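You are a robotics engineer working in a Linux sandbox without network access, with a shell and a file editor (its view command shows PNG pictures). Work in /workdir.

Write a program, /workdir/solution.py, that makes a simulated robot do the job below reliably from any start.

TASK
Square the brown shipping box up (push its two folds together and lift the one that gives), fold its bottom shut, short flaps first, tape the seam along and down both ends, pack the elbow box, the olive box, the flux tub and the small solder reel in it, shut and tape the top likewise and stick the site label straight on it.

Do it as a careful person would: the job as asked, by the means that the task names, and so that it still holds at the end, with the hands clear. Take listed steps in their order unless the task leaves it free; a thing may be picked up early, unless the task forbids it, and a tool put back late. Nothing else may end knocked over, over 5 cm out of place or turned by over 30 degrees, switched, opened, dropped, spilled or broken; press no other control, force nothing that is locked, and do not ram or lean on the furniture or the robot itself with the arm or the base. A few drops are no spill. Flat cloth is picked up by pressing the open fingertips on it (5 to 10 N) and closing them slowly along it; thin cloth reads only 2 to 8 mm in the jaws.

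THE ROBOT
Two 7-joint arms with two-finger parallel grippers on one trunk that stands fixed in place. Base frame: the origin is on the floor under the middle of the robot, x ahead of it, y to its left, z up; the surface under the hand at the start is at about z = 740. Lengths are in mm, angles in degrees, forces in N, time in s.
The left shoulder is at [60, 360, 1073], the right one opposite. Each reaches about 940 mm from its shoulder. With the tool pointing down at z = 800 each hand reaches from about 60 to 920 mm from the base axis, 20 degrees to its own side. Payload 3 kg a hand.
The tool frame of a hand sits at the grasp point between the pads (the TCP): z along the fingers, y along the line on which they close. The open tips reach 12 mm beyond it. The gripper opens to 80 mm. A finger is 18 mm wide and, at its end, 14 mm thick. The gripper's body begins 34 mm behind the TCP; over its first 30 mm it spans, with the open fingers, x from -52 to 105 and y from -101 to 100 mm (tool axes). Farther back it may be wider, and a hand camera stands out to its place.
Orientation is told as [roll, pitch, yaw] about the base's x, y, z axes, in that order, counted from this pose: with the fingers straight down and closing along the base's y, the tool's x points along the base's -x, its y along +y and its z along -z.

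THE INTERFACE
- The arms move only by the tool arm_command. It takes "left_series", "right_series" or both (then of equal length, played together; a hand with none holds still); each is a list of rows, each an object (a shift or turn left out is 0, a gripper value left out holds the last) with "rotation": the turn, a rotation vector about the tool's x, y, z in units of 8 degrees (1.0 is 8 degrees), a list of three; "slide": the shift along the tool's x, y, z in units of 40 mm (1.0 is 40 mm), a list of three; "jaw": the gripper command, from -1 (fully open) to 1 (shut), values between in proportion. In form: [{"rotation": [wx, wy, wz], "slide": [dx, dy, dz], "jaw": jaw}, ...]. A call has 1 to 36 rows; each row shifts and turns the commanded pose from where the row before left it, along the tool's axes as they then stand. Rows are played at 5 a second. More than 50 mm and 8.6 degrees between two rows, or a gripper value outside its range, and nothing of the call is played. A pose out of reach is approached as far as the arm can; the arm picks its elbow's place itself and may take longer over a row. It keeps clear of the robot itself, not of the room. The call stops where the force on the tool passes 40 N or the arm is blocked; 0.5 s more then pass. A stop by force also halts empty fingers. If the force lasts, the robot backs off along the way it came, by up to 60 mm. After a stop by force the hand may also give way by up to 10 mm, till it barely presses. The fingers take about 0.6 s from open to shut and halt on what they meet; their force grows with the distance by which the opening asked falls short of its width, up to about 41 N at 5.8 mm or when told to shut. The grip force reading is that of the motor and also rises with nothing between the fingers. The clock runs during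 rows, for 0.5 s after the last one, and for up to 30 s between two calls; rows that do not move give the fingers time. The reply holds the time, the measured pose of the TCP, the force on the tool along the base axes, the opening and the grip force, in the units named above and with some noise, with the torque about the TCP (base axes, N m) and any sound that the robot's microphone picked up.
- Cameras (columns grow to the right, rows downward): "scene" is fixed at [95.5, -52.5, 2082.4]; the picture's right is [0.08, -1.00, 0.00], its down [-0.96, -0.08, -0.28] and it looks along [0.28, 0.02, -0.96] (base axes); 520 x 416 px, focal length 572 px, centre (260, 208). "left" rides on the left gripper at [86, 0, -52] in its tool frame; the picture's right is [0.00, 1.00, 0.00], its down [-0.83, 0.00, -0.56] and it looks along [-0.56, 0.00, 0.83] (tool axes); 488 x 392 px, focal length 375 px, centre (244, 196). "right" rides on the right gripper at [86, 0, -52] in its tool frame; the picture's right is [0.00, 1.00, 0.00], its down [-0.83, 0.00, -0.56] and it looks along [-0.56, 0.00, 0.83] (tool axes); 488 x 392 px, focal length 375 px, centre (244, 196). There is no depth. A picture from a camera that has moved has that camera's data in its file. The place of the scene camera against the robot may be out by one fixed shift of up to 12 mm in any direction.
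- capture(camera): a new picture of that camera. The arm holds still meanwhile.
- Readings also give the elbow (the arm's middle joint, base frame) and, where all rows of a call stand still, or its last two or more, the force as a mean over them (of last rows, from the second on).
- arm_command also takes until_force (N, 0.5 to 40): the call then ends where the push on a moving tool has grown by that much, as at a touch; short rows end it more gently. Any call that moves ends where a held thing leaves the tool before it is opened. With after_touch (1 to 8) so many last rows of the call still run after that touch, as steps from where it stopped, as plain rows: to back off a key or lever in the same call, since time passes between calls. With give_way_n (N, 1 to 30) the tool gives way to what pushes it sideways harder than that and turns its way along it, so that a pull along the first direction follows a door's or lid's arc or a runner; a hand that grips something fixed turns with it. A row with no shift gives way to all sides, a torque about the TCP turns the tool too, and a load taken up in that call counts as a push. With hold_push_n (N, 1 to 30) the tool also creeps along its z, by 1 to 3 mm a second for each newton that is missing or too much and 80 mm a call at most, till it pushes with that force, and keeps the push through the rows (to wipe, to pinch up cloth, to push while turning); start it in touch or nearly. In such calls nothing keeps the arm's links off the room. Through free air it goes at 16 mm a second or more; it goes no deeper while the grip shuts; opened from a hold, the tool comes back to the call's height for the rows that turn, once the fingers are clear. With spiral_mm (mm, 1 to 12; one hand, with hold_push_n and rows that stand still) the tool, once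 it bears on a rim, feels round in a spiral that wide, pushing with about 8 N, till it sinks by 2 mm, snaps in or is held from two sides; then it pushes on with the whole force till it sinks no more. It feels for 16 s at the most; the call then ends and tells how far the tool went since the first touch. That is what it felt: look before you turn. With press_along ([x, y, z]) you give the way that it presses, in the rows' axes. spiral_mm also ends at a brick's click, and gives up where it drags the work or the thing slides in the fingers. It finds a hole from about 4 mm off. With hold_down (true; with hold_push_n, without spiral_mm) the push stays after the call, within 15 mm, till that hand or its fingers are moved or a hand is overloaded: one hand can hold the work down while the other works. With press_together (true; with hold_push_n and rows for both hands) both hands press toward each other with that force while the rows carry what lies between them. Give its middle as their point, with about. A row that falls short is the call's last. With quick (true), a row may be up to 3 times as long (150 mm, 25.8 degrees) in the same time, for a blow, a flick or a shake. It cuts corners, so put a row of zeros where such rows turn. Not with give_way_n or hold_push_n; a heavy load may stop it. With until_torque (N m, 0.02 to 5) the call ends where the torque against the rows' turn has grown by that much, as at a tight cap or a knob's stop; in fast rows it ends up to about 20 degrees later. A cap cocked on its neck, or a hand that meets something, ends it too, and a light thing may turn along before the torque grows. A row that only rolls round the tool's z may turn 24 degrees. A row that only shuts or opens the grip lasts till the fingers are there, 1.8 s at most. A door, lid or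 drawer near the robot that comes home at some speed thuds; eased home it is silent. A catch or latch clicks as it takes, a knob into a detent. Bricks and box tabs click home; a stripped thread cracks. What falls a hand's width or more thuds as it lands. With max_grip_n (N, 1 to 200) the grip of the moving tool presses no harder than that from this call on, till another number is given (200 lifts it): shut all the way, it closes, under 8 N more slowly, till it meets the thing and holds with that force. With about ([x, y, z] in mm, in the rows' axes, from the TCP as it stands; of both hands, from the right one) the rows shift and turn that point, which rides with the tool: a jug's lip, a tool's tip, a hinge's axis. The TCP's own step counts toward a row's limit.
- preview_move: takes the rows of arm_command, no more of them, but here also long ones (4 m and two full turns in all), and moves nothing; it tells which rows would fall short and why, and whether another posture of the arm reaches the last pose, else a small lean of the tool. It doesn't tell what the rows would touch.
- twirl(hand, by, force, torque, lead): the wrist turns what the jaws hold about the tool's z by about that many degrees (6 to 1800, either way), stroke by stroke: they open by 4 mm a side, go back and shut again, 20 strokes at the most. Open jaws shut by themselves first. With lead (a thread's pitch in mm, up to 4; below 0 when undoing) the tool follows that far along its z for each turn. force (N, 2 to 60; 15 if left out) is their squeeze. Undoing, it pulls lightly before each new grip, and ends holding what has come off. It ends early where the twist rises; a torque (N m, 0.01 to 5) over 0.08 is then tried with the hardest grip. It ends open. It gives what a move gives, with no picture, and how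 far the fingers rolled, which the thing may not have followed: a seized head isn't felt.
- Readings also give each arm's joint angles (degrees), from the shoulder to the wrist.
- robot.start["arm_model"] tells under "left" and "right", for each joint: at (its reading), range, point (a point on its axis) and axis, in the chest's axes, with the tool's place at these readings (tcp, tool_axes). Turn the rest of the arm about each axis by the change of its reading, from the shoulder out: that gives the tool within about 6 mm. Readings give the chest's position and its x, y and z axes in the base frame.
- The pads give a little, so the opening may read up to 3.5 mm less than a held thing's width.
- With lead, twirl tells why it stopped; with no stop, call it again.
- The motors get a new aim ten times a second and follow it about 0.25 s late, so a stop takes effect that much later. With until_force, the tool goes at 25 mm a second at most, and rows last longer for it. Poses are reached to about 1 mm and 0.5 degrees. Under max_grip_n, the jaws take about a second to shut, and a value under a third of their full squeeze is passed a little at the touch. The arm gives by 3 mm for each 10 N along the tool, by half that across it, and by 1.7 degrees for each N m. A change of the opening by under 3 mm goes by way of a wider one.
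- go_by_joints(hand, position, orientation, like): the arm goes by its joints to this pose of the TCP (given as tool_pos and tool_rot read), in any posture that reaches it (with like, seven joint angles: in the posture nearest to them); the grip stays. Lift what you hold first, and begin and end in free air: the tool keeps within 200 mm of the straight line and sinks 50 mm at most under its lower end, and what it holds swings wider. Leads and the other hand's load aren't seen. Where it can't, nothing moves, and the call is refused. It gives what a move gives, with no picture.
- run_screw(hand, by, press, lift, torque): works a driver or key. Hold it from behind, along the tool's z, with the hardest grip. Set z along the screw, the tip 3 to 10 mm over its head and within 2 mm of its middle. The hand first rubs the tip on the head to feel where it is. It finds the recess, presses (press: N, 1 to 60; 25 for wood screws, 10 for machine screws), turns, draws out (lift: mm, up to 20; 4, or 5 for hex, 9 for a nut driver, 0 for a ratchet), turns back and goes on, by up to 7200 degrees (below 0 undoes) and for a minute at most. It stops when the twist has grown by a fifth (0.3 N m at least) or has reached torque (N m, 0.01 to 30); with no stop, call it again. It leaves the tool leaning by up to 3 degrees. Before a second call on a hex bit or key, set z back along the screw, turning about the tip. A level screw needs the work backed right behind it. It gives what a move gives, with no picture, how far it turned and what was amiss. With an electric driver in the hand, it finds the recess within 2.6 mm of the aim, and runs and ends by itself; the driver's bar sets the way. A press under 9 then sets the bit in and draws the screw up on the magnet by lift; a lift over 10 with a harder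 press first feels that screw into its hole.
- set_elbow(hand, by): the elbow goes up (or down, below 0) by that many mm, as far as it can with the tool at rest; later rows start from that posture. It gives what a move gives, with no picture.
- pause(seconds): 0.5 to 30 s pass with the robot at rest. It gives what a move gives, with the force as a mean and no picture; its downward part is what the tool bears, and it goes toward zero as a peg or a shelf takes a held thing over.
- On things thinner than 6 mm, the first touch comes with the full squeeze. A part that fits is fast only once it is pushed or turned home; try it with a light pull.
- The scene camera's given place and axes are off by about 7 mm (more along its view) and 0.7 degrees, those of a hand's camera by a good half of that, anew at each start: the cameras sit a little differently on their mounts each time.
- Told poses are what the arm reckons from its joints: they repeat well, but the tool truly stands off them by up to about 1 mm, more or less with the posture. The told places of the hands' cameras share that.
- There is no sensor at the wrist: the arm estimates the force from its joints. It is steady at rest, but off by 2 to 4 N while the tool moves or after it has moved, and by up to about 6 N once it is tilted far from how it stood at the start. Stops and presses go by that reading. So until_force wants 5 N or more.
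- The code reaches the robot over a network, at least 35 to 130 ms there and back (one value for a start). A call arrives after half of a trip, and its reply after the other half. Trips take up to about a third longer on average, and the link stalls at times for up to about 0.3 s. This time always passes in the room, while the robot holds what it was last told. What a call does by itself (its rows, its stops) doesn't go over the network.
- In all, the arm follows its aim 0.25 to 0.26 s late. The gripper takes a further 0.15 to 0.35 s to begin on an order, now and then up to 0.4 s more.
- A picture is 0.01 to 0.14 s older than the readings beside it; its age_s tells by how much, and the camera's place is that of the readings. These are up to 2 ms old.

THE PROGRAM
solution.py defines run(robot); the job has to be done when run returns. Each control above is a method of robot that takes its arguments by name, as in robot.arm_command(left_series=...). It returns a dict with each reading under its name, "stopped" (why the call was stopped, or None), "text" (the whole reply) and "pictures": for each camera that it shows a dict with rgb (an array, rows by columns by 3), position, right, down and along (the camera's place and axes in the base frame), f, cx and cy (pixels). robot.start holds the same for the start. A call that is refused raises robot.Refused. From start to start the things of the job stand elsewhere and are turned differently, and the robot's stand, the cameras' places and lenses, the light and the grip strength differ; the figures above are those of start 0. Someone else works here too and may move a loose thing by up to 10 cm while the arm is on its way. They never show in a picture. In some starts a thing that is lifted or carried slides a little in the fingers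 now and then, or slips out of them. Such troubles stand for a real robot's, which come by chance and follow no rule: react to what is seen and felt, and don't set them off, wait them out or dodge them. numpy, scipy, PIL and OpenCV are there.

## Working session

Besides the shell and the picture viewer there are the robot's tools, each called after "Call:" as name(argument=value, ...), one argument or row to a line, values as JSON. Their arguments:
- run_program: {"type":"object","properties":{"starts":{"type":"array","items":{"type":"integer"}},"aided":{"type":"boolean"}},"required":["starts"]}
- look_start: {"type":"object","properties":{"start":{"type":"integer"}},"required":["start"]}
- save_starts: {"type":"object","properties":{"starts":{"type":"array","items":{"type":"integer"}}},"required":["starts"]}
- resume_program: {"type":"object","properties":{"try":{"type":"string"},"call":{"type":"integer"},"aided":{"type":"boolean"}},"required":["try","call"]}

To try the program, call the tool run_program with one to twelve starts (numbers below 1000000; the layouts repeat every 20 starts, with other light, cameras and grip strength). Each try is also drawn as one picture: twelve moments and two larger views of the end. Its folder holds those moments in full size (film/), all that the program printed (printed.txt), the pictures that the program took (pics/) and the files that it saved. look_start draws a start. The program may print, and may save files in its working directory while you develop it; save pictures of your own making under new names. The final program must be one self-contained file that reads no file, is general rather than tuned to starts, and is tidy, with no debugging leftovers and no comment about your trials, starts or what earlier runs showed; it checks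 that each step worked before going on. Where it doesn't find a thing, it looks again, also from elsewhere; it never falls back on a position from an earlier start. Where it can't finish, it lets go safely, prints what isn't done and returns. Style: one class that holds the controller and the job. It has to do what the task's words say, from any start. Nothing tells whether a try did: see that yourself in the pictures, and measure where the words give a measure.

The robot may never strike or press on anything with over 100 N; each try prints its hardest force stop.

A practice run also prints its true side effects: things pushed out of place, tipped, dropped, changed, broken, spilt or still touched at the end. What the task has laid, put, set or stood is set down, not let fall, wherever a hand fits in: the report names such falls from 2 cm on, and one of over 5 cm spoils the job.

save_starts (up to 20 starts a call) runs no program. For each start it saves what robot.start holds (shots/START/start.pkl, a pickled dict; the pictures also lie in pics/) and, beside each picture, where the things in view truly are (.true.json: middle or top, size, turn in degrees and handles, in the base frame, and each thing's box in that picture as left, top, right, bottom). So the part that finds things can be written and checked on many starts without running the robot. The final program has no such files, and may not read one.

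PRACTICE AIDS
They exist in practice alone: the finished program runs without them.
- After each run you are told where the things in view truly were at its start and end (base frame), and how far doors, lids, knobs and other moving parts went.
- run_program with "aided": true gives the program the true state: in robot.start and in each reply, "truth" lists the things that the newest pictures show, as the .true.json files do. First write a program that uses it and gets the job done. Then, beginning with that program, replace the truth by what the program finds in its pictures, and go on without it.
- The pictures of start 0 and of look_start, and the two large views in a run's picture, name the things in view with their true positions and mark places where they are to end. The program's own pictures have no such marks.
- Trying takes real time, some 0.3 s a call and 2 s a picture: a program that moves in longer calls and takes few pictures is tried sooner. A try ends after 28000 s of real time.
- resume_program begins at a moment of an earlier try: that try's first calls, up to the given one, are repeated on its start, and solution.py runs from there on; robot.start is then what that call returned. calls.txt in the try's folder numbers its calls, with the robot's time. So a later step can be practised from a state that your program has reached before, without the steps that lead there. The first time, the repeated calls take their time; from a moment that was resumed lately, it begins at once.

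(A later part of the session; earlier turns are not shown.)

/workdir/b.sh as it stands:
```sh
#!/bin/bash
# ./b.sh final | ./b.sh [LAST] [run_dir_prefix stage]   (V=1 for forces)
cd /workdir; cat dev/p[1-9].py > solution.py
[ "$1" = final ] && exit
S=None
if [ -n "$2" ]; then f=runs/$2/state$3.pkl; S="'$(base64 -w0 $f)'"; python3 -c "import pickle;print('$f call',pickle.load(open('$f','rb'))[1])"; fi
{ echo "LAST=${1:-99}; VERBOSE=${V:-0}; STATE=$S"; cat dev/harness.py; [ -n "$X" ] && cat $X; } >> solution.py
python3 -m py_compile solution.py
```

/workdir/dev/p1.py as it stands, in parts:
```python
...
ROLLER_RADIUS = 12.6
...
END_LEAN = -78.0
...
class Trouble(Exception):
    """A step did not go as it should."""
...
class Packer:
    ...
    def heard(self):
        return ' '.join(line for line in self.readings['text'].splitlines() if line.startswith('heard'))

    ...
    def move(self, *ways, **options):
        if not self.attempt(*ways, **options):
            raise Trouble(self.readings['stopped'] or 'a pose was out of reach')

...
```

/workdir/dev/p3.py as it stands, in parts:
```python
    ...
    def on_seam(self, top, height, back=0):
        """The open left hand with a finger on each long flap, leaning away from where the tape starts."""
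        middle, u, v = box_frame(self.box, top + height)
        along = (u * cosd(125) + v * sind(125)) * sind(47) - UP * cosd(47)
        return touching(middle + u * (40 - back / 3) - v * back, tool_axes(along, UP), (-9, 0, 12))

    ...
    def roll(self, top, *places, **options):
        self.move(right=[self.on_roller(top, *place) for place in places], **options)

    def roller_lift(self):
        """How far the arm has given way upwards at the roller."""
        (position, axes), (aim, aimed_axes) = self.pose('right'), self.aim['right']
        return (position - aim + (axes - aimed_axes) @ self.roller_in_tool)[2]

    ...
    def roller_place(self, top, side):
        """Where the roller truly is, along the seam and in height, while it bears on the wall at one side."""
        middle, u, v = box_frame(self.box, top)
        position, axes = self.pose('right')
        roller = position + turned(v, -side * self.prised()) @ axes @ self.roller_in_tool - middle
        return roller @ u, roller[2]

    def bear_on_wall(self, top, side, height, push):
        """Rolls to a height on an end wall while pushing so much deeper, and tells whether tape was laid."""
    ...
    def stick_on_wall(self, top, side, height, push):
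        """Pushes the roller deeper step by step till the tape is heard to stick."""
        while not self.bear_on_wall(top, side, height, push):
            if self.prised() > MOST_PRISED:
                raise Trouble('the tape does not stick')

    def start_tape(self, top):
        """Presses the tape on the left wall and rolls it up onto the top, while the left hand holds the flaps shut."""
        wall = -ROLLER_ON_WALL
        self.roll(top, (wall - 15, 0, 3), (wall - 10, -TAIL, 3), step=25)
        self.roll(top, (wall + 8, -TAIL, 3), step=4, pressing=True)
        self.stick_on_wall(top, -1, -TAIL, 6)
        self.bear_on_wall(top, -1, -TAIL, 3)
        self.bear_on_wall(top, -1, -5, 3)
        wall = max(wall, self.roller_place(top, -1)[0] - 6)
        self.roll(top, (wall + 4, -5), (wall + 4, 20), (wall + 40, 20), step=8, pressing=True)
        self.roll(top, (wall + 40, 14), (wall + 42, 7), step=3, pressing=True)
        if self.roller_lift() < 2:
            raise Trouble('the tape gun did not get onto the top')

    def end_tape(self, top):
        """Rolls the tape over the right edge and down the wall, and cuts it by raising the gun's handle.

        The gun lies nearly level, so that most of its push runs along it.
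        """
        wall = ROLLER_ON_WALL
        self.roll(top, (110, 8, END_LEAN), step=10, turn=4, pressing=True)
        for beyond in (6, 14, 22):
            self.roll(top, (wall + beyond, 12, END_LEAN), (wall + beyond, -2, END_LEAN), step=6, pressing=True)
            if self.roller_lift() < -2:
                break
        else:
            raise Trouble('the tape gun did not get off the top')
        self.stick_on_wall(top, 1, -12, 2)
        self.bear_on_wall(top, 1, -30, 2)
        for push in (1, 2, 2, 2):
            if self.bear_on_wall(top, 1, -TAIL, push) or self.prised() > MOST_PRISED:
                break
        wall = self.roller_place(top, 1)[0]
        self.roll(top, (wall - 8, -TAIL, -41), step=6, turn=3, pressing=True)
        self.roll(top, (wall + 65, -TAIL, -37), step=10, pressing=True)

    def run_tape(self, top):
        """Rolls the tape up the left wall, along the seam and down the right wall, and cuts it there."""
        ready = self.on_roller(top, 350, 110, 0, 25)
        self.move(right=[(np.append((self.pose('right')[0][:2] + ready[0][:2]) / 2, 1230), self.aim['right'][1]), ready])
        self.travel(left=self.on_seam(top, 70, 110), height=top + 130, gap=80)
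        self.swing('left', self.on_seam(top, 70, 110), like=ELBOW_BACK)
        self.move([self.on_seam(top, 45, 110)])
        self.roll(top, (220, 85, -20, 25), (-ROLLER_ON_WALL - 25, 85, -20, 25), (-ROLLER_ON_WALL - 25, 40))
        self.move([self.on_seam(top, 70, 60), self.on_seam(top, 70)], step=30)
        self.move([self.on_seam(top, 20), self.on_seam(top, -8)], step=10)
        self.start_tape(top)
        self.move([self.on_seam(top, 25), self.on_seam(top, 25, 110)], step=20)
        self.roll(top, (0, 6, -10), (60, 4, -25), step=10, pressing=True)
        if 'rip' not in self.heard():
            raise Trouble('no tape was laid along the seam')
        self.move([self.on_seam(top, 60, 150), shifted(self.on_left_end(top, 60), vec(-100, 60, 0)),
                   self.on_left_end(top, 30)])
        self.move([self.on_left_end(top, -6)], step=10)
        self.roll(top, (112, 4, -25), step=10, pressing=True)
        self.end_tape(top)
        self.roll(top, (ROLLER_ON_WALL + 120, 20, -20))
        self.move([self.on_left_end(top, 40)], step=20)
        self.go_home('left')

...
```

View /tmp/m.png

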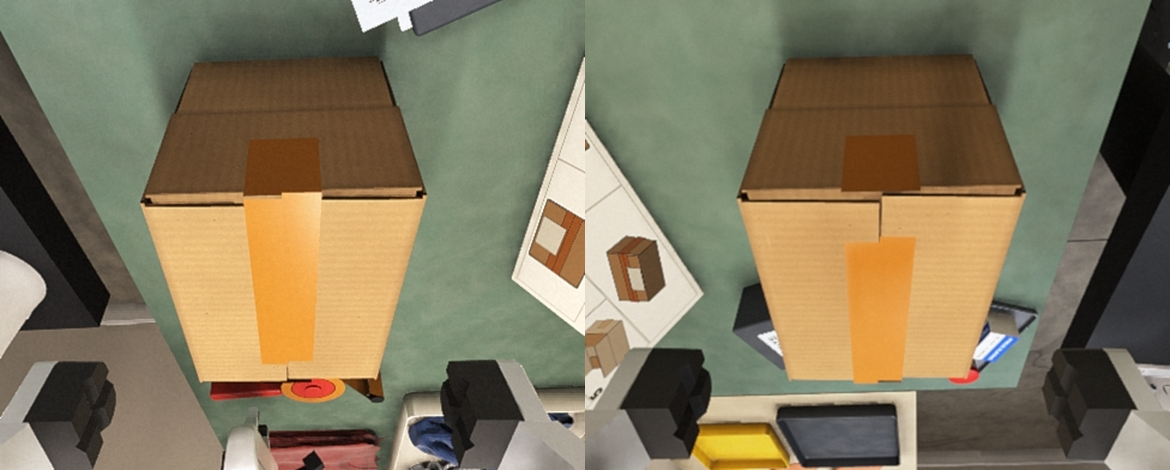

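```bash
cd /workdir && python3 - <<'EOF'
s=open('dev/p3.py').read()
old=s[s.index("        self.roll(top, (wall + 4, -5), (wall + 4, 20)"):s.index("    def end_tape(")]
new='''        self.roll(top, (wall + 4, -5), (wall + 4, 28), (wall + 38, 28), (wall + 38, 22), step=8, pressing=True)
        for height in range(19, 0, -3):
            self.roll(top, (wall + 38, height), step=3, pressing=True)
            if self.roller_lift() > 3:
                break
        else:
            raise Trouble('the tape gun did not get onto the top')
        self.roller_in_tool[2] += self.roller_place(top, 0)[1] - ROLLER_RADIUS - 0.5

    def tape_seam(self, top):
        """Rolls along the seam with the handle about above the roller, so that the push does not tilt the gun."""
        self.roll(top, (-60, 8, -5), (0, 7.5, -10), (60, 7, -15), step=10, pressing=True)
        if 'rip' not in self.heard():
            raise Trouble('no tape was laid along the seam')
        behind = 60 - self.roller_place(top, -1)[0]
        self.roll(top, (110 + behind, 6, -18), step=10, pressing=True)

'''
s=s.replace(old,new)
old=s[s.index("        self.roll(top, (0, 6, -10), (60, 4, -25)"):s.index("        self.move([self.on_seam(top, 60, 150)")]
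s=s.replace(old,"        self.tape_seam(top)\n")
s=s.replace("        self.roll(top, (112, 4, -25), step=10, pressing=True)\n","")
s=s.replace("self.roll(top, (110, 8, END_LEAN), step=10, turn=4, pressing=True)","self.roll(top, (112, 8, END_LEAN), step=10, turn=4, pressing=True)")
s=s.replace("self.stick_on_wall(top, 1, -12, 2)","self.stick_on_wall(top, 1, -9, 2)")
s=s.replace("self.bear_on_wall(top, 1, -30, 2)","self.bear_on_wall(top, 1, -28, 2)")
open('dev/p3.py','w').write(s)
EOF
grep -n "def tape_holds" -A22 dev/p3.py | head -5; V=1 ./b.sh 5
```

```text
237:    def tape_holds(self, top):
238-        """Looks from both ends whether the tape runs along the whole seam and down both walls."""
239-        middle, u, v = box_frame(self.box, top)
240-        seam = [middle + u * along for along in range(-105, 106, 15)]
241-        along_seam, down_walls = [], []
```

```bash
cd /workdir; ls; ls dev; cat b.sh; wc -l dev/p*.py dev/harness.py
```

```text
__pycache__
b.sh
crop.py
dev
mk.sh
mont.py
pics
runs
shots
solution.py
start0
v
base.py
c1.py
c2.py
c3.py
c4.py
c5.py
c6.py
c7.py
caps.py
col.py
col2.py
e1.py
g20.py
harness.py
ik.py
k1.py
k10.py
k11.py
k12.py
k13.py
k14.py
k15.py
k16.py
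k17.py
k18.py
k19.py
k2.py
k3.py
k4.py
k5.py
k6.py
k6b.py
k7.py
k9.py
kin.py
lay.py
layouts.py
off.py
ortho.py
p1.py
p2.py
p3.py
p4.py
p5.py
p9.py
t1.py
tp.py
v20.py
v21.py
x.py
#!/bin/bash
# ./b.sh final | ./b.sh [LAST] [run_dir_prefix stage]   (V=1 for forces)
cd /workdir; cat dev/p[1-9].py > solution.py
[ "$1" = final ] && exit
S=None
if [ -n "$2" ]; then f=runs/$2/state$3.pkl; S="'$(base64 -w0 $f)'"; python3 -c "import pickle;print('$f call',pickle.load(open('$f','rb'))[1])"; fi
{ echo "LAST=${1:-99}; VERBOSE=${V:-0}; STATE=$S"; cat dev/harness.py; [ -n "$X" ] && cat $X; } >> solution.py
python3 -m py_compile solution.py
  564 dev/p1.py
  183 dev/p2.py
  273 dev/p3.py
   72 dev/p4.py
   59 dev/p5.py
   31 dev/p9.py
   73 dev/harness.py
 1255 total
```

```bash
cd /workdir; cat dev/p1.py
```

```text
"""Sets up a shipping box, packs it, tapes it shut and labels it.

Lengths are in mm and angles in degrees. A pose is a pair (position, axes). A place on the table is
[x, y, yaw]. At the box, v points across it away from the robot and u along its seam to the right.
"""
import math

import cv2
import numpy as np
from scipy.ndimage import map_coordinates
from scipy.optimize import minimize
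from scipy.spatial.transform import Rotation

HANDS = ('left', 'right')
UP = np.array([0.0, 0.0, 1.0])
FINGERS_DOWN = np.diag([-1.0, 1.0, -1.0])
SHOULDER = {'left': (60, 360), 'right': (60, -360)}
HOME = {'left': (450, 300, 1150), 'right': (450, -500, 1150)}
PLAIN_POSTURE = [0, -15, 0, 130, 0, 60, 0]
ELBOW_BACK = [92, 37, -27, 94, -32, 69, -60]
ELBOW_WIDE = [70, -55, -100, 135, -70, 55, -150]
CLAMPING = {'left': [-40, 45, 75, 135, 125, 35, -80], 'right': [-30, 10, 0, 145, 75, 90, -45]}
REACHING_AHEAD = [30, 10, 15, 120, -90, 40, -150]
CAMERA_IN_TOOL = (86, 0, -52)
# Where to look from, in turn: so far ahead of, to the left of and farther from where a thing is expected.
VIEWS = ((0, 0, 0), (0, 0, 120), (-60, 0, 0), (60, 0, 0), (0, 60, 0), (0, -60, 0),
         (-110, 0, 120), (110, 0, 120), (0, 150, 120), (0, -150, 120))
TABLE = 740.0
SAFE_HEIGHT = 1120.0

LONG, SHORT, WALL, FLAP, CARD = 240.0, 170.0, 101.0, 86.0, 3.5
HALF_U, HALF_V = LONG / 2 + CARD, SHORT / 2 + CARD
RIM_INVERTED, RIM_UPRIGHT = TABLE + FLAP + WALL, TABLE + CARD + WALL
TOP_INVERTED, TOP_UPRIGHT = RIM_INVERTED + 2, RIM_UPRIGHT + 1
SPREAD = -22.0
# For each quarter turn of the box: its bottom flaps, the spot (v, z) of the end walls that the fingers hold, the
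# angle by which the cameras first stand out towards the robot, the tools' first and last lean, and their opening.
TURNS = {1: ((0, 0), (-10, 52), 60, (28, 28), 50),
         2: ((90, 90), (-52, 15), 60, (28, 28), 50),
         3: ((90, 90), (-40, 60), 90, (10, 39), 36)}

# The gun as it lies: x towards its nose, z up, from the middle of its outline.
GUN_LEVEL = 769.0
GUN_GRIP = (-127.0, -17.5, 0.0)
GUN_CORE = (33.0, 9.0, 27.0)
GUN_ROLLER = (141.0, -50.0, 0.0)
GUN_REACH = GUN_ROLLER[0] - GUN_GRIP[0]
ROLLER_RADIUS = 12.6
ROLLER_ON_WALL = HALF_U + ROLLER_RADIUS
GUN_HANGING = np.array([[0.0, 0.0, 1.0], [0.0, -1.0, 0.0], [1.0, 0.0, 0.0]])
GUN_IN_LINE = 66.0
NEAREST_GRIP = 312.0
TAIL = 45.0
END_LEAN = -78.0
GAP_PER_DEGREE, MOST_PRISED = 0.36, 23.0

TRAY_FLOOR, TRAY_RIM = 744.0, 752.0
# name: length, width, height, colour of the top, place across the box, the item that it stands on
ITEMS = {
    'elbow box': (76, 48, 40, 'blue', 40, None),
    'olive box': (54, 40, 32, 'yellow', -32, None),
    'flux tub': (52, 52, 40, 'red', 33, 'elbow box'),
    'small solder reel': (52, 52, 30, 'green', -29, 'olive box'),
}
LABEL_LENGTH, LABEL_WIDTH, LABEL_LEVEL, LABEL_ACROSS = 114.0, 76.0, 815.0, -43.0


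class Trouble(Exception):
    """A step did not go as it should."""


def vec(*values):
    return np.array(values, float)


def sind(angle):
    return math.sin(math.radians(angle))


def cosd(angle):
    return math.cos(math.radians(angle))


def wrap(angle, period=360):
    return (angle + period / 2) % period - period / 2


def turned(axis, angle):
    return Rotation.from_rotvec(np.asarray(axis, float) * math.radians(angle)).as_matrix()


def tool_axes(along, camera_side):
    """The axes of a tool whose fingers point one way while its camera stands out to another."""
    z = along / np.linalg.norm(along)
    x = camera_side - (camera_side @ z) * z
    x = x / np.linalg.norm(x)
    return np.column_stack([x, np.cross(z, x), z])


def touching(point, axes, spot):
    """The pose that brings a spot of the tool to a point."""
    return point - axes @ vec(*spot), axes


def shifted(pose, shift):
    return pose[0] + shift, pose[1]


def box_frame(place, height):
    """The middle of a place at some height, with its directions u and v."""
    v = vec(cosd(place[2]), sind(place[2]), 0)
    return vec(place[0], place[1], height), np.cross(v, UP), v


def block(xs, ys, zs):
    return np.array([(x, y, z) for x in xs for y in ys for z in zs], float)


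def drum(x, y, radius, zs):
    return np.array([(x + radius * cosd(a), y + radius * sind(a), z) for a in range(0, 360, 15) for z in zs])


def carton(quarters, bottom, top):
    """The squared box on the table as a shape.

    It has been rolled away from the robot by so many quarter turns from upright; bottom and top
    are the angles by which its (short, long) flaps are folded in.
    """
    plates = []
    for reach, span, order, kind in ((HALF_U, HALF_V, [1, 0, 2], 0), (HALF_V, HALF_U, [0, 1, 2], 1)):
        for side in (1, -1):
            plates.append(block([side * reach], [-span, span], [-WALL / 2, WALL / 2])[:, order])
            for end, angle in ((-1, bottom[kind]), (1, top[kind])):
                hinge = WALL / 2 + CARD * sind(angle)
                edges = ((reach, hinge), (reach - FLAP * sind(angle), hinge + FLAP * cosd(angle)))
                plates.append(np.array([(side * a, b, end * z) for a, z in edges for b in (-span, span)])[:, order])
    plates = np.array(plates) @ turned((0, 1, 0), 90 * quarters).T
    return {'brown': list(plates + UP * (TABLE - plates[..., 2].min()))}


def item_top(name, level=TRAY_FLOOR):
    length, width, height, colour = ITEMS[name][:4]
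    z = [level + height]
    if length == width:
        return {colour: [drum(0, 0, width / 2, z)]}
    ends = [-length / 2, length / 2]
    return {colour: [block(ends, [1, width / 2], z)], 'white': [block(ends, [-width / 2, 1], z)]}


def label_sheet(level):
    return {'white': [block([-LABEL_LENGTH / 2, LABEL_LENGTH / 2], [-LABEL_WIDTH / 2, LABEL_WIDTH / 2], [level])]}


def outline(corners, place):
    return ((corners @ turned(UP, place[2]).T)[:, :2] + place[:2]).astype(np.float32)


def depth_in(corners, point):
    """How deep a point lies within an outline; below 0 outside."""
    return cv2.pointPolygonTest(cv2.convexHull(corners), (float(point[0]), float(point[1])), True)


def hand_underside(gap):
    return np.vstack([block([-31, 31], np.linspace(-101, 101, 9), [-34]), block([-52], [-17, 17], [-45, -62, -80]),
                      block([45, 65, 85, 105], [-20, 20], [-37]), block([-9, 9], [-gap / 2 - 14, gap / 2 + 14], [12])])


# A shape names, for each colour, the convex pieces that show it.
FLAT_BOX = {'brown': [block([-136, 136], [-205, 205], [TABLE + 8])]}
LABEL_ON_FEEDER = {**label_sheet(LABEL_LEVEL), 'dark': [block([62, 80], [-50, 50], [812])]
                   + [block([-15, 62], [side * 43, side * 54], [812]) for side in (1, -1)]}
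GUN_OUTLINE = np.vstack([drum(33, 9, 55, [0]), block([-153, -90], [-28, -7], [0]), drum(141, -50, 13, [0])[::3]])
LYING_GUN = {'red': [drum(33, 9, 38, [797]), block([-153, -24], [-28, -7], [754, 785])],
             'brown': [drum(33 + 47 * cosd(a), 9 + 47 * sind(a), 6, [794]) for a in range(0, 360, 20)]}


class Packer:
    def __init__(self, robot):
        self.robot = robot
        self.readings = {}
        self.note(robot.start)
        self.aim = {hand: self.pose(hand) for hand in HANDS}
        self.mount_error = {hand: np.zeros(3) for hand in HANDS}
        self.colour_cast = {hand: np.zeros(2) for hand in HANDS}
        self.view = None
        self.box = None
        self.gun = None
        self.gun_home = None
        self.elbow_room = None
        self.label = None
        self.items = {}
        self.lying_place = None
        self.work_place = None
        self.roller_in_tool = None
        self.gun_in_tool = None
        self.core_size = None
        self.handle_width = None

    # ---------------------------------------------------------------- moving

    def note(self, reply):
        self.readings.update(reply)
        return reply

    def pose(self, hand):
        turn = Rotation.from_euler('xyz', self.readings[hand + '_tool_rot'], degrees=True).as_matrix()
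        return vec(*self.readings[hand + '_tool_pos']), turn @ FINGERS_DOWN

    def force(self, hand):
        return vec(*self.readings[hand + '_ft_force'])

    def opening(self, hand):
        return self.readings[hand + '_finger_gap']

    def heard(self):
        return ' '.join(line for line in self.readings['text'].splitlines() if line.startswith('heard'))

    def pause(self, seconds):
        self.note(self.robot.pause(seconds=seconds))

    def grip(self, hand, gap, squeeze=200):
        rows = [{'jaw': 1 - gap / 40}] + [{}] * 3
        self.note(self.robot.arm_command(**{hand + '_series': rows}, max_grip_n=squeeze))

    def rows_through(self, ways, step, turn):
        """Rows that lead each hand from its commanded pose through its list of poses, in step."""
        rows = {hand: [] for hand in ways}
        at = {hand: self.aim[hand] for hand in ways}
        for k in range(max(map(len, ways.values()))):
            goals = {hand: way[min(k, len(way) - 1)] for hand, way in ways.items()}
            shifts = {hand: goals[hand][0] - at[hand][0] for hand in ways}
            turns = {hand: Rotation.from_matrix(at[hand][1].T @ goals[hand][1]).as_rotvec() for hand in ways}
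            count = math.ceil(max([0.5] + [np.linalg.norm(shifts[hand]) / step for hand in ways]
                                  + [math.degrees(np.linalg.norm(turns[hand])) / turn for hand in ways]))
            for hand in ways:
                for i in range(count):
                    axes = at[hand][1] @ Rotation.from_rotvec(turns[hand] * i / count).as_matrix()
                    rows[hand].append({'slide': (axes.T @ shifts[hand] / count / 40).tolist(),
                                       'rotation': (np.degrees(turns[hand]) / count / 8).tolist()})
            at = goals
        return rows

    def attempt(self, left=None, right=None, step=45, turn=8, gap=None, pressing=False, **options):
        """Moves through lists of poses and tells whether the hands got to the end.

        A hand that is pressing goes on from its commanded pose, a free one from its measured pose.
        """
        ways = {hand: way for hand, way in zip(HANDS, (left, right)) if way}
        if not pressing:
            self.aim.update({hand: self.pose(hand) for hand in ways})
        rows = self.rows_through(ways, step, turn)
        if gap is not None:
            for series in rows.values():
                series[0]['jaw'] = 1 - gap / 40
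        for first in range(0, max(map(len, rows.values())), 36):
            part = {hand + '_series': series[first:first + 36] for hand, series in rows.items()}
            reply = self.note(self.robot.arm_command(**part, **options))
            if reply['stopped'] or 'out of reach' in reply['text']:
                self.aim.update({hand: self.pose(hand) for hand in ways})
                return False
        self.aim.update({hand: way[-1] for hand, way in ways.items()})
        return True

    def move(self, *ways, **options):
        if not self.attempt(*ways, **options):
            raise Trouble(self.readings['stopped'] or 'a pose was out of reach')

    def move_both(self, pairs, **options):
        self.move([pair[0] for pair in pairs], [pair[1] for pair in pairs], **options)

    @staticmethod
    def tilt_and_yaw(axes, near):
        """Splits an orientation into a tilt and a yaw, which is counted within half a turn of a given one."""
        hinge = np.cross(-UP, axes[:, 2])
        size = np.linalg.norm(hinge)
        tilt = hinge / max(size, 1e-9) * math.atan2(size, -axes[2, 2])
        level = Rotation.from_rotvec(-tilt).as_matrix() @ axes @ FINGERS_DOWN
        return np.append(tilt, near + wrap(math.degrees(math.atan2(level[1, 0], level[0, 0])) - near))

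    def way_over(self, hand, goal, height):
        """Up to a height, across while the wrist turns the way that it can, and down to a pose."""
        sense = 1 if hand == 'left' else -1
        rolled = sense * (self.readings[hand + '_joint angles'][6] - 30)
        ends = [np.concatenate([position[:2], [max(position[2], height)], self.tilt_and_yaw(axes, near)])
                for (position, axes), near in ((self.pose(hand), rolled), (goal, -sense * 75))]
        return [(at[:3], Rotation.from_rotvec(at[3:6]).as_matrix() @ turned(UP, at[6]) @ FINGERS_DOWN)
                for at in np.linspace(*ends, 7)] + [goal]

    def travel(self, left=None, right=None, height=SAFE_HEIGHT, gap=None):
        goals = {hand: goal for hand, goal in zip(HANDS, (left, right)) if goal}
        if self.attempt(**{hand: self.way_over(hand, goal, height) for hand, goal in goals.items()}, gap=gap):
            return
        if self.readings['stopped']:
            raise Trouble(self.readings['stopped'])
        for hand, goal in goals.items():
            way = self.way_over(hand, goal, height)
            if self.attempt(**{hand: way}):
                continue
            self.swing(hand, way[-2])
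            self.move(**{hand: [goal]})

    def swing(self, hand, pose, **options):
        orientation = Rotation.from_matrix(pose[1] @ FINGERS_DOWN).as_euler('xyz', degrees=True)
        try:
            self.note(self.robot.go_by_joints(hand=hand, position=pose[0].tolist(),
                                              orientation=orientation.tolist(), **options))
        except self.robot.Refused as refusal:
            raise Trouble(f'the {hand} hand found no way: {refusal}') from refusal

    def reach(self, hand, pose, posture):
        """Takes a hand to a pose in free air, if it can with its arm in a certain posture."""
        try:
            self.swing(hand, pose, like=posture)
        except Trouble:
            self.travel(**{hand: pose})

    def unwind(self, hand):
        """Brings an arm whose shoulder or elbow has wound up back into its plain posture."""
        joints = self.readings[hand + '_joint angles']
        if max(abs(joints[0]), abs(joints[2]), 2 * abs(joints[4])) > 60:
            self.swing(hand, self.pose(hand), like=PLAIN_POSTURE)

    def go_home(self, *hands):
        self.travel(**{hand: (vec(*HOME[hand]), FINGERS_DOWN) for hand in hands or HANDS})
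        for hand in hands or HANDS:
            self.unwind(hand)

    # ---------------------------------------------------------------- seeing

    def calibrate(self, hand, pictures):
        """Reads a camera's colour cast off the table and its mounting error off the open fingertips."""
        rgb = cv2.GaussianBlur(pictures[-1]['rgb'], (0, 0), 1.2) + 4.0
        red, blue = np.log(rgb[..., 0] / rgb[..., 1]), np.log(rgb[..., 2] / rgb[..., 1])
        table = (red < 0.08) & (blue > -0.42) & (red + blue < -0.2) & (rgb[..., 1] > 60)
        if table.mean() > 0.05:
            self.colour_cast[hand] = vec(np.median(red[table]) + 0.13, np.median(blue[table]) + 0.18)
        bright = np.max([cv2.GaussianBlur(picture['rgb'], (0, 0), 0.8).max(2) for picture in pictures], 0)[270:]
        pads = []
        for corner in (bright[:, :160], bright[:, :-161:-1]):
            dark = (corner < np.median(corner[75:95, 55:75]) + 18).astype(np.uint8)
            parts = cv2.connectedComponents(cv2.morphologyEx(dark, cv2.MORPH_OPEN, np.ones((3, 3))))[1]
            rows, columns = np.nonzero(parts == np.median(parts[75:95, 55:75]))
            if not len(rows) or rows.min() == 0 or columns.max() > 135:
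                return
            pads.append((columns.max(), rows.min() + 270))
        (left_reach, left_top), (right_reach, right_top) = pads
        if abs(left_top - right_top) < 7:
            focal, middle_x, middle_y = (pictures[-1][key] for key in ('f', 'cx', 'cy'))
            depth = focal * 80 / (2 * middle_x - left_reach - right_reach - 1)
            self.mount_error[hand] = vec((right_reach - left_reach) / 2 * depth / focal,
                                         32.2 - ((left_top + right_top) / 2 - middle_y) * depth / focal,
                                         101.7 - depth)

    def capture(self, hand):
        return self.robot.capture(camera=hand)['pictures'][hand]

    def develop(self, hand, picture):
        """A picture with its camera's corrected place and, for each colour, how surely each pixel has it."""
        axes = np.column_stack([picture[key] for key in ('right', 'down', 'along')])
        rgb = cv2.GaussianBlur(picture['rgb'], (0, 0), 0.8).astype(np.float32) + 4
        red = np.log(rgb[..., 0] / rgb[..., 1]) - self.colour_cast[hand][0]
        blue = np.log(rgb[..., 2] / rgb[..., 1]) - self.colour_cast[hand][1]
        value = rgb.max(2) / np.percentile(rgb.max(2), 99.5)

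        def surely(*margins):
            return np.clip(np.min(margins, 0), -1, 1).astype(np.float32)

        plain = 4 - np.hypot(red, blue) / 0.07
        colours = {
            'brown': surely((red - 0.06) / 0.08, (-0.27 - blue) / 0.07, (0.85 - red) / 0.1),
            'table': surely((-0.02 - red) / 0.05, (-0.06 - blue) / 0.05, (red + 0.4) / 0.1),
            'red': surely((red - 0.25) / 0.15, (red + blue - 0.15) / 0.15, (blue + 0.4) / 0.1),
            'blue': surely((blue - red - 0.25) / 0.12, blue / 0.05, (value - 0.6) / 0.1),
            'yellow': surely((-0.2 - blue) / 0.1, (0.14 - red) / 0.06, (red + 0.11) / 0.04, (value - 0.7) / 0.1),
            'green': surely((-0.36 - red) / 0.12, (0.05 - blue) / 0.1),
            'dark': surely((0.55 - value) / 0.1, plain),
            'white': surely((value - 0.85) / 0.12, plain),
        }
        for name in ('blue', 'yellow', 'white'):
            colours[name] = cv2.morphologyEx(colours[name], cv2.MORPH_CLOSE, np.ones((7, 7)))
        colours['green'] = cv2.morphologyEx(colours['green'], cv2.MORPH_CLOSE, np.ones((35, 35)))
        return {'position': vec(*picture['position']) + axes @ self.mount_error[hand], 'axes': axes,
                'focal': picture['f'], 'middle': vec(picture['cx'], picture['cy']) - 0.5, 'colours': colours,
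                'warmth': red - blue}

    def look(self, hand):
        self.view = self.develop(hand, self.capture(hand))
        return self.view

    @staticmethod
    def viewpoint(hand, point, distance, slant=19):
        """The pose from which a hand's camera sees a point from the side of that arm's shoulder."""
        azimuth = math.degrees(math.atan2(point[1] - SHOULDER[hand][1], point[0] - SHOULDER[hand][0]))
        axes = turned(UP, azimuth) @ turned((0, 1, 0), 15) @ FINGERS_DOWN
        sight = turned(UP, azimuth) @ vec(sind(slant), 0, -cosd(slant))
        return touching(point - sight * distance, axes, CAMERA_IN_TOOL)

    @staticmethod
    def pixels(view, points):
        seen = (points - view['position']) @ view['axes']
        return view['middle'] + view['focal'] * seen[..., :2] / np.maximum(seen[..., 2:], 1)

    def sample(self, layer, points):
        """The values of a layer of the last picture at some points in space; 0 outside of the picture."""
        return map_coordinates(layer, self.pixels(self.view, points).T[::-1], order=1)

    @staticmethod
    def on_level(view, pixels, level):
        rays = np.column_stack([(pixels - view['middle']) / view['focal'], np.ones(len(pixels))]) @ view['axes'].T
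        return view['position'] + rays * ((level - view['position'][2]) / np.minimum(rays[:, 2:], -0.05))

    def overlap(self, view, shape, origin, axes):
        """The sum of a picture's agreement with a shape over the shape's pixels, and their number."""
        total = count = 0
        for colour, pieces in shape.items():
            mask = np.zeros(view['colours'][colour].shape, np.uint8)
            for piece in pieces:
                corners = np.clip(self.pixels(view, piece @ axes.T + origin), -4000, 4000)
                cv2.fillConvexPoly(mask, cv2.convexHull(np.round(corners * 16).astype(np.int32)), 1, shift=4)
            area = cv2.countNonZero(mask)
            total += cv2.mean(view['colours'][colour], mask)[0] * area
            count += area
        return total, count

    def agreement(self, view, shape, place):
        return self.overlap(view, shape, vec(place[0], place[1], 0), turned(UP, place[2]))

    @staticmethod
    def climb(gain, start, steps):
        for scale in (1.0, 0.4):
            simplex = np.vstack([start, start + np.diag(steps) * scale])
            start = minimize(lambda x: -gain(x), start, method='Nelder-Mead',
                             options={'initial_simplex': simplex, 'xatol': 0.1, 'fatol': 1e9, 'maxfev': 150}).x
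        return start

    def fit(self, view, shape, guess):
        """The place near a guess where a shape agrees best with a picture, and how well (1 at best)."""
        place = self.climb(lambda p: self.agreement(view, shape, p)[0], vec(*guess), (8, 8, 5))
        total, count = self.agreement(view, shape, place)
        return place, total / max(count, 200)

    def spot(self, view, shape, yaws, least=0.6):
        """Searches a whole picture for a shape, from the patches that have its first piece's colour and size."""
        colour, pieces = next(iter(shape.items()))
        single = colour != 'brown'
        corners = pieces[0] if single else np.vstack(pieces)
        size = cv2.contourArea(cv2.convexHull(corners[:, :2].astype(np.float32)))
        level, middle = corners[:, 2].max(), corners.mean(0)
        mask = cv2.morphologyEx((view['colours'][colour] > 0).astype(np.uint8), cv2.MORPH_OPEN, np.ones((3, 3)))
        best, quality = None, least
        for border in cv2.findContours(mask, cv2.RETR_EXTERNAL, cv2.CHAIN_APPROX_SIMPLE)[0]:
            patch = cv2.convexHull(self.on_level(view, border[:, 0], level)[:, :2].astype(np.float32))
            cut_off = border.min() == 0 or (border[:, 0] >= vec(*mask.shape[::-1]) - 1).any()
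            if (single and cut_off) or not 0.45 < cv2.contourArea(patch) / size < (1.9 if single else 4):
                continue
            centre = vec(*cv2.minAreaRect(patch)[0], 0)
            guesses = [np.append((centre - turned(UP, yaw) @ middle)[:2], yaw) for yaw in yaws]
            place, match = self.fit(view, shape, max(guesses, key=lambda p: self.agreement(view, shape, p)[0]))
            if match > quality:
                best, quality = place, match
        return best

    def find(self, name, hand, shape, guess, distance, yaws, slant=19):
        """Looks at where a thing is expected, and round about if it is not there, and returns its place."""
        target = vec(guess[0], guess[1], max(piece[:, 2].max() for pieces in shape.values() for piece in pieces))
        for _ in range(4):
            for ahead, aside, farther in VIEWS:
                pose = self.viewpoint(hand, target + vec(ahead, aside, 0), distance + farther, slant)
                try:
                    self.travel(**{hand: pose}, height=min(SAFE_HEIGHT, pose[0][2] + 80), gap=80)
                except Trouble:
                    if self.readings['stopped']:
                        raise
                place = self.spot(self.look(hand), shape, yaws)
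                if place is not None and math.dist(place[:2], target[:2]) > 0.12 * distance:
                    target[:2] = place[:2]
                    break
                if place is not None and not farther:
                    return place
            else:
                break
        raise Trouble(f'the {name} was not found')

    def still_there(self, hand, shape, place, yaws):
        """A last look before the fingers go down, since someone may have moved the thing."""
        seen = self.spot(self.look(hand), shape, yaws)
        if seen is not None:
            return math.dist(seen[:2], place[:2]) < 8
        total, count = self.agreement(self.view, shape, place)
        return total > -0.4 * count

    def find_box(self, *shapes):
        """Finds the box, which should have the first of some shapes, and tells which of them fits it best."""
        place = self.find('box', 'right', shapes[0], self.box, 370, range(-30, 31, 10))
        places = [self.fit(self.view, shape, place)[0] for shape in shapes]
        best = int(np.argmax([self.agreement(self.view, *pair)[0] for pair in zip(shapes, places)]))
        self.box = places[best]
        return best

    def expect_box(self, *shapes):
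        if self.find_box(*shapes):
            raise Trouble('the box does not look as it should')

    def find_gun(self):
        self.gun = self.find('tape gun', 'right', LYING_GUN, self.gun, 420, range(-60, 61, 8))
        self.gun[2] = wrap(self.gun[2])

    def find_item(self, name):
        self.items[name] = self.find(name, 'left', item_top(name), self.items[name], 280, range(0, 360, 15), 6)
        return self.items[name]

    def survey(self):
        """Looks the table over, and chooses where to lay the squared box and where to work on it."""
        axes = turned((0, 1, 0), 15) @ FINGERS_DOWN
        sought = {'box': (FLAT_BOX, range(-40, 41, 10)), 'tape gun': (LYING_GUN, range(-60, 61, 8)),
                  'label': (LABEL_ON_FEEDER, range(-40, 41, 10))}
        sought.update({name: (item_top(name), range(0, 360, 15)) for name in ITEMS})
        rounds = (((330, 150), (330, -470)), ((440, 260), (380, -230)), ((470, 40), (480, -480)),
                  ((330, 330), (520, -230)), ((380, 40), (400, -650)))
        pictures = {hand: [self.robot.start['pictures'][hand]] for hand in HANDS}
        found, edges = {}, []
        for number, cameras in enumerate(rounds):
            self.travel(*(touching(vec(x, y, 1270), axes, CAMERA_IN_TOOL) for x, y in cameras), gap=80)
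            for hand in HANDS:
                pictures[hand].append(self.capture(hand))
                self.calibrate(hand, pictures[hand])
                view = self.develop(hand, pictures[hand][-1])
                if number == 0:
                    rows = np.nonzero((view['colours']['table'][:, 120:-120] > 0).mean(1) > 0.3)[0]
                    edges += [self.on_level(view, np.array([[view['middle'][0], row]]), TABLE)[0, 0] for row in rows[:1]]
                for name, (shape, yaws) in sought.items():
                    if name not in found and (hand == 'right') == (name in ('box', 'tape gun')):
                        place = self.spot(view, shape, yaws)
                        if place is not None:
                            found[name] = place
            if number and len(found) > 3 and all(name in found or name in ITEMS for name in sought):
                break
        else:
            raise Trouble('not found: ' + ', '.join(name for name in sought if name not in found))
        self.box, self.gun, self.label = found['box'], found['tape gun'], found['label']
        among_items = np.mean([found[name] for name in ITEMS if name in found], 0)
        self.items = {name: found.get(name, among_items) for name in ITEMS}
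        for name in ITEMS:
            if name not in found:
                self.find_item(name)
        x = max([490.0] + [edge + 115 for edge in edges])
        beside = [place[1] - 65 for place in self.items.values()]
        beside += [corner[1] for corner in self.feeder_outline() if corner[0] < x + 180]
        y = float(np.clip(min(beside) - HALF_U - 35, -200, -160))
        self.work_place = vec(x, y, 0)

    def feeder_outline(self):
        return outline(block(np.linspace(-57, 86, 6), [-60, 60], [0]), self.label)

    def obstacles(self, but=None):
        """The things to the left of the box, each as an outline with the height of its top."""
        things = [(outline(np.vstack(sum(item_top(name).values(), [])), place), TRAY_FLOOR + ITEMS[name][2])
                  for name, place in self.items.items() if name != but]
        return things + [(self.feeder_outline(), LABEL_LEVEL)]

    @staticmethod
    def clearance(pose, gap, obstacles):
        points = hand_underside(gap) @ pose[1].T + pose[0]
        return min(max(point[2] - top, -depth_in(corners, point)) for corners, top in obstacles for point in points)
```

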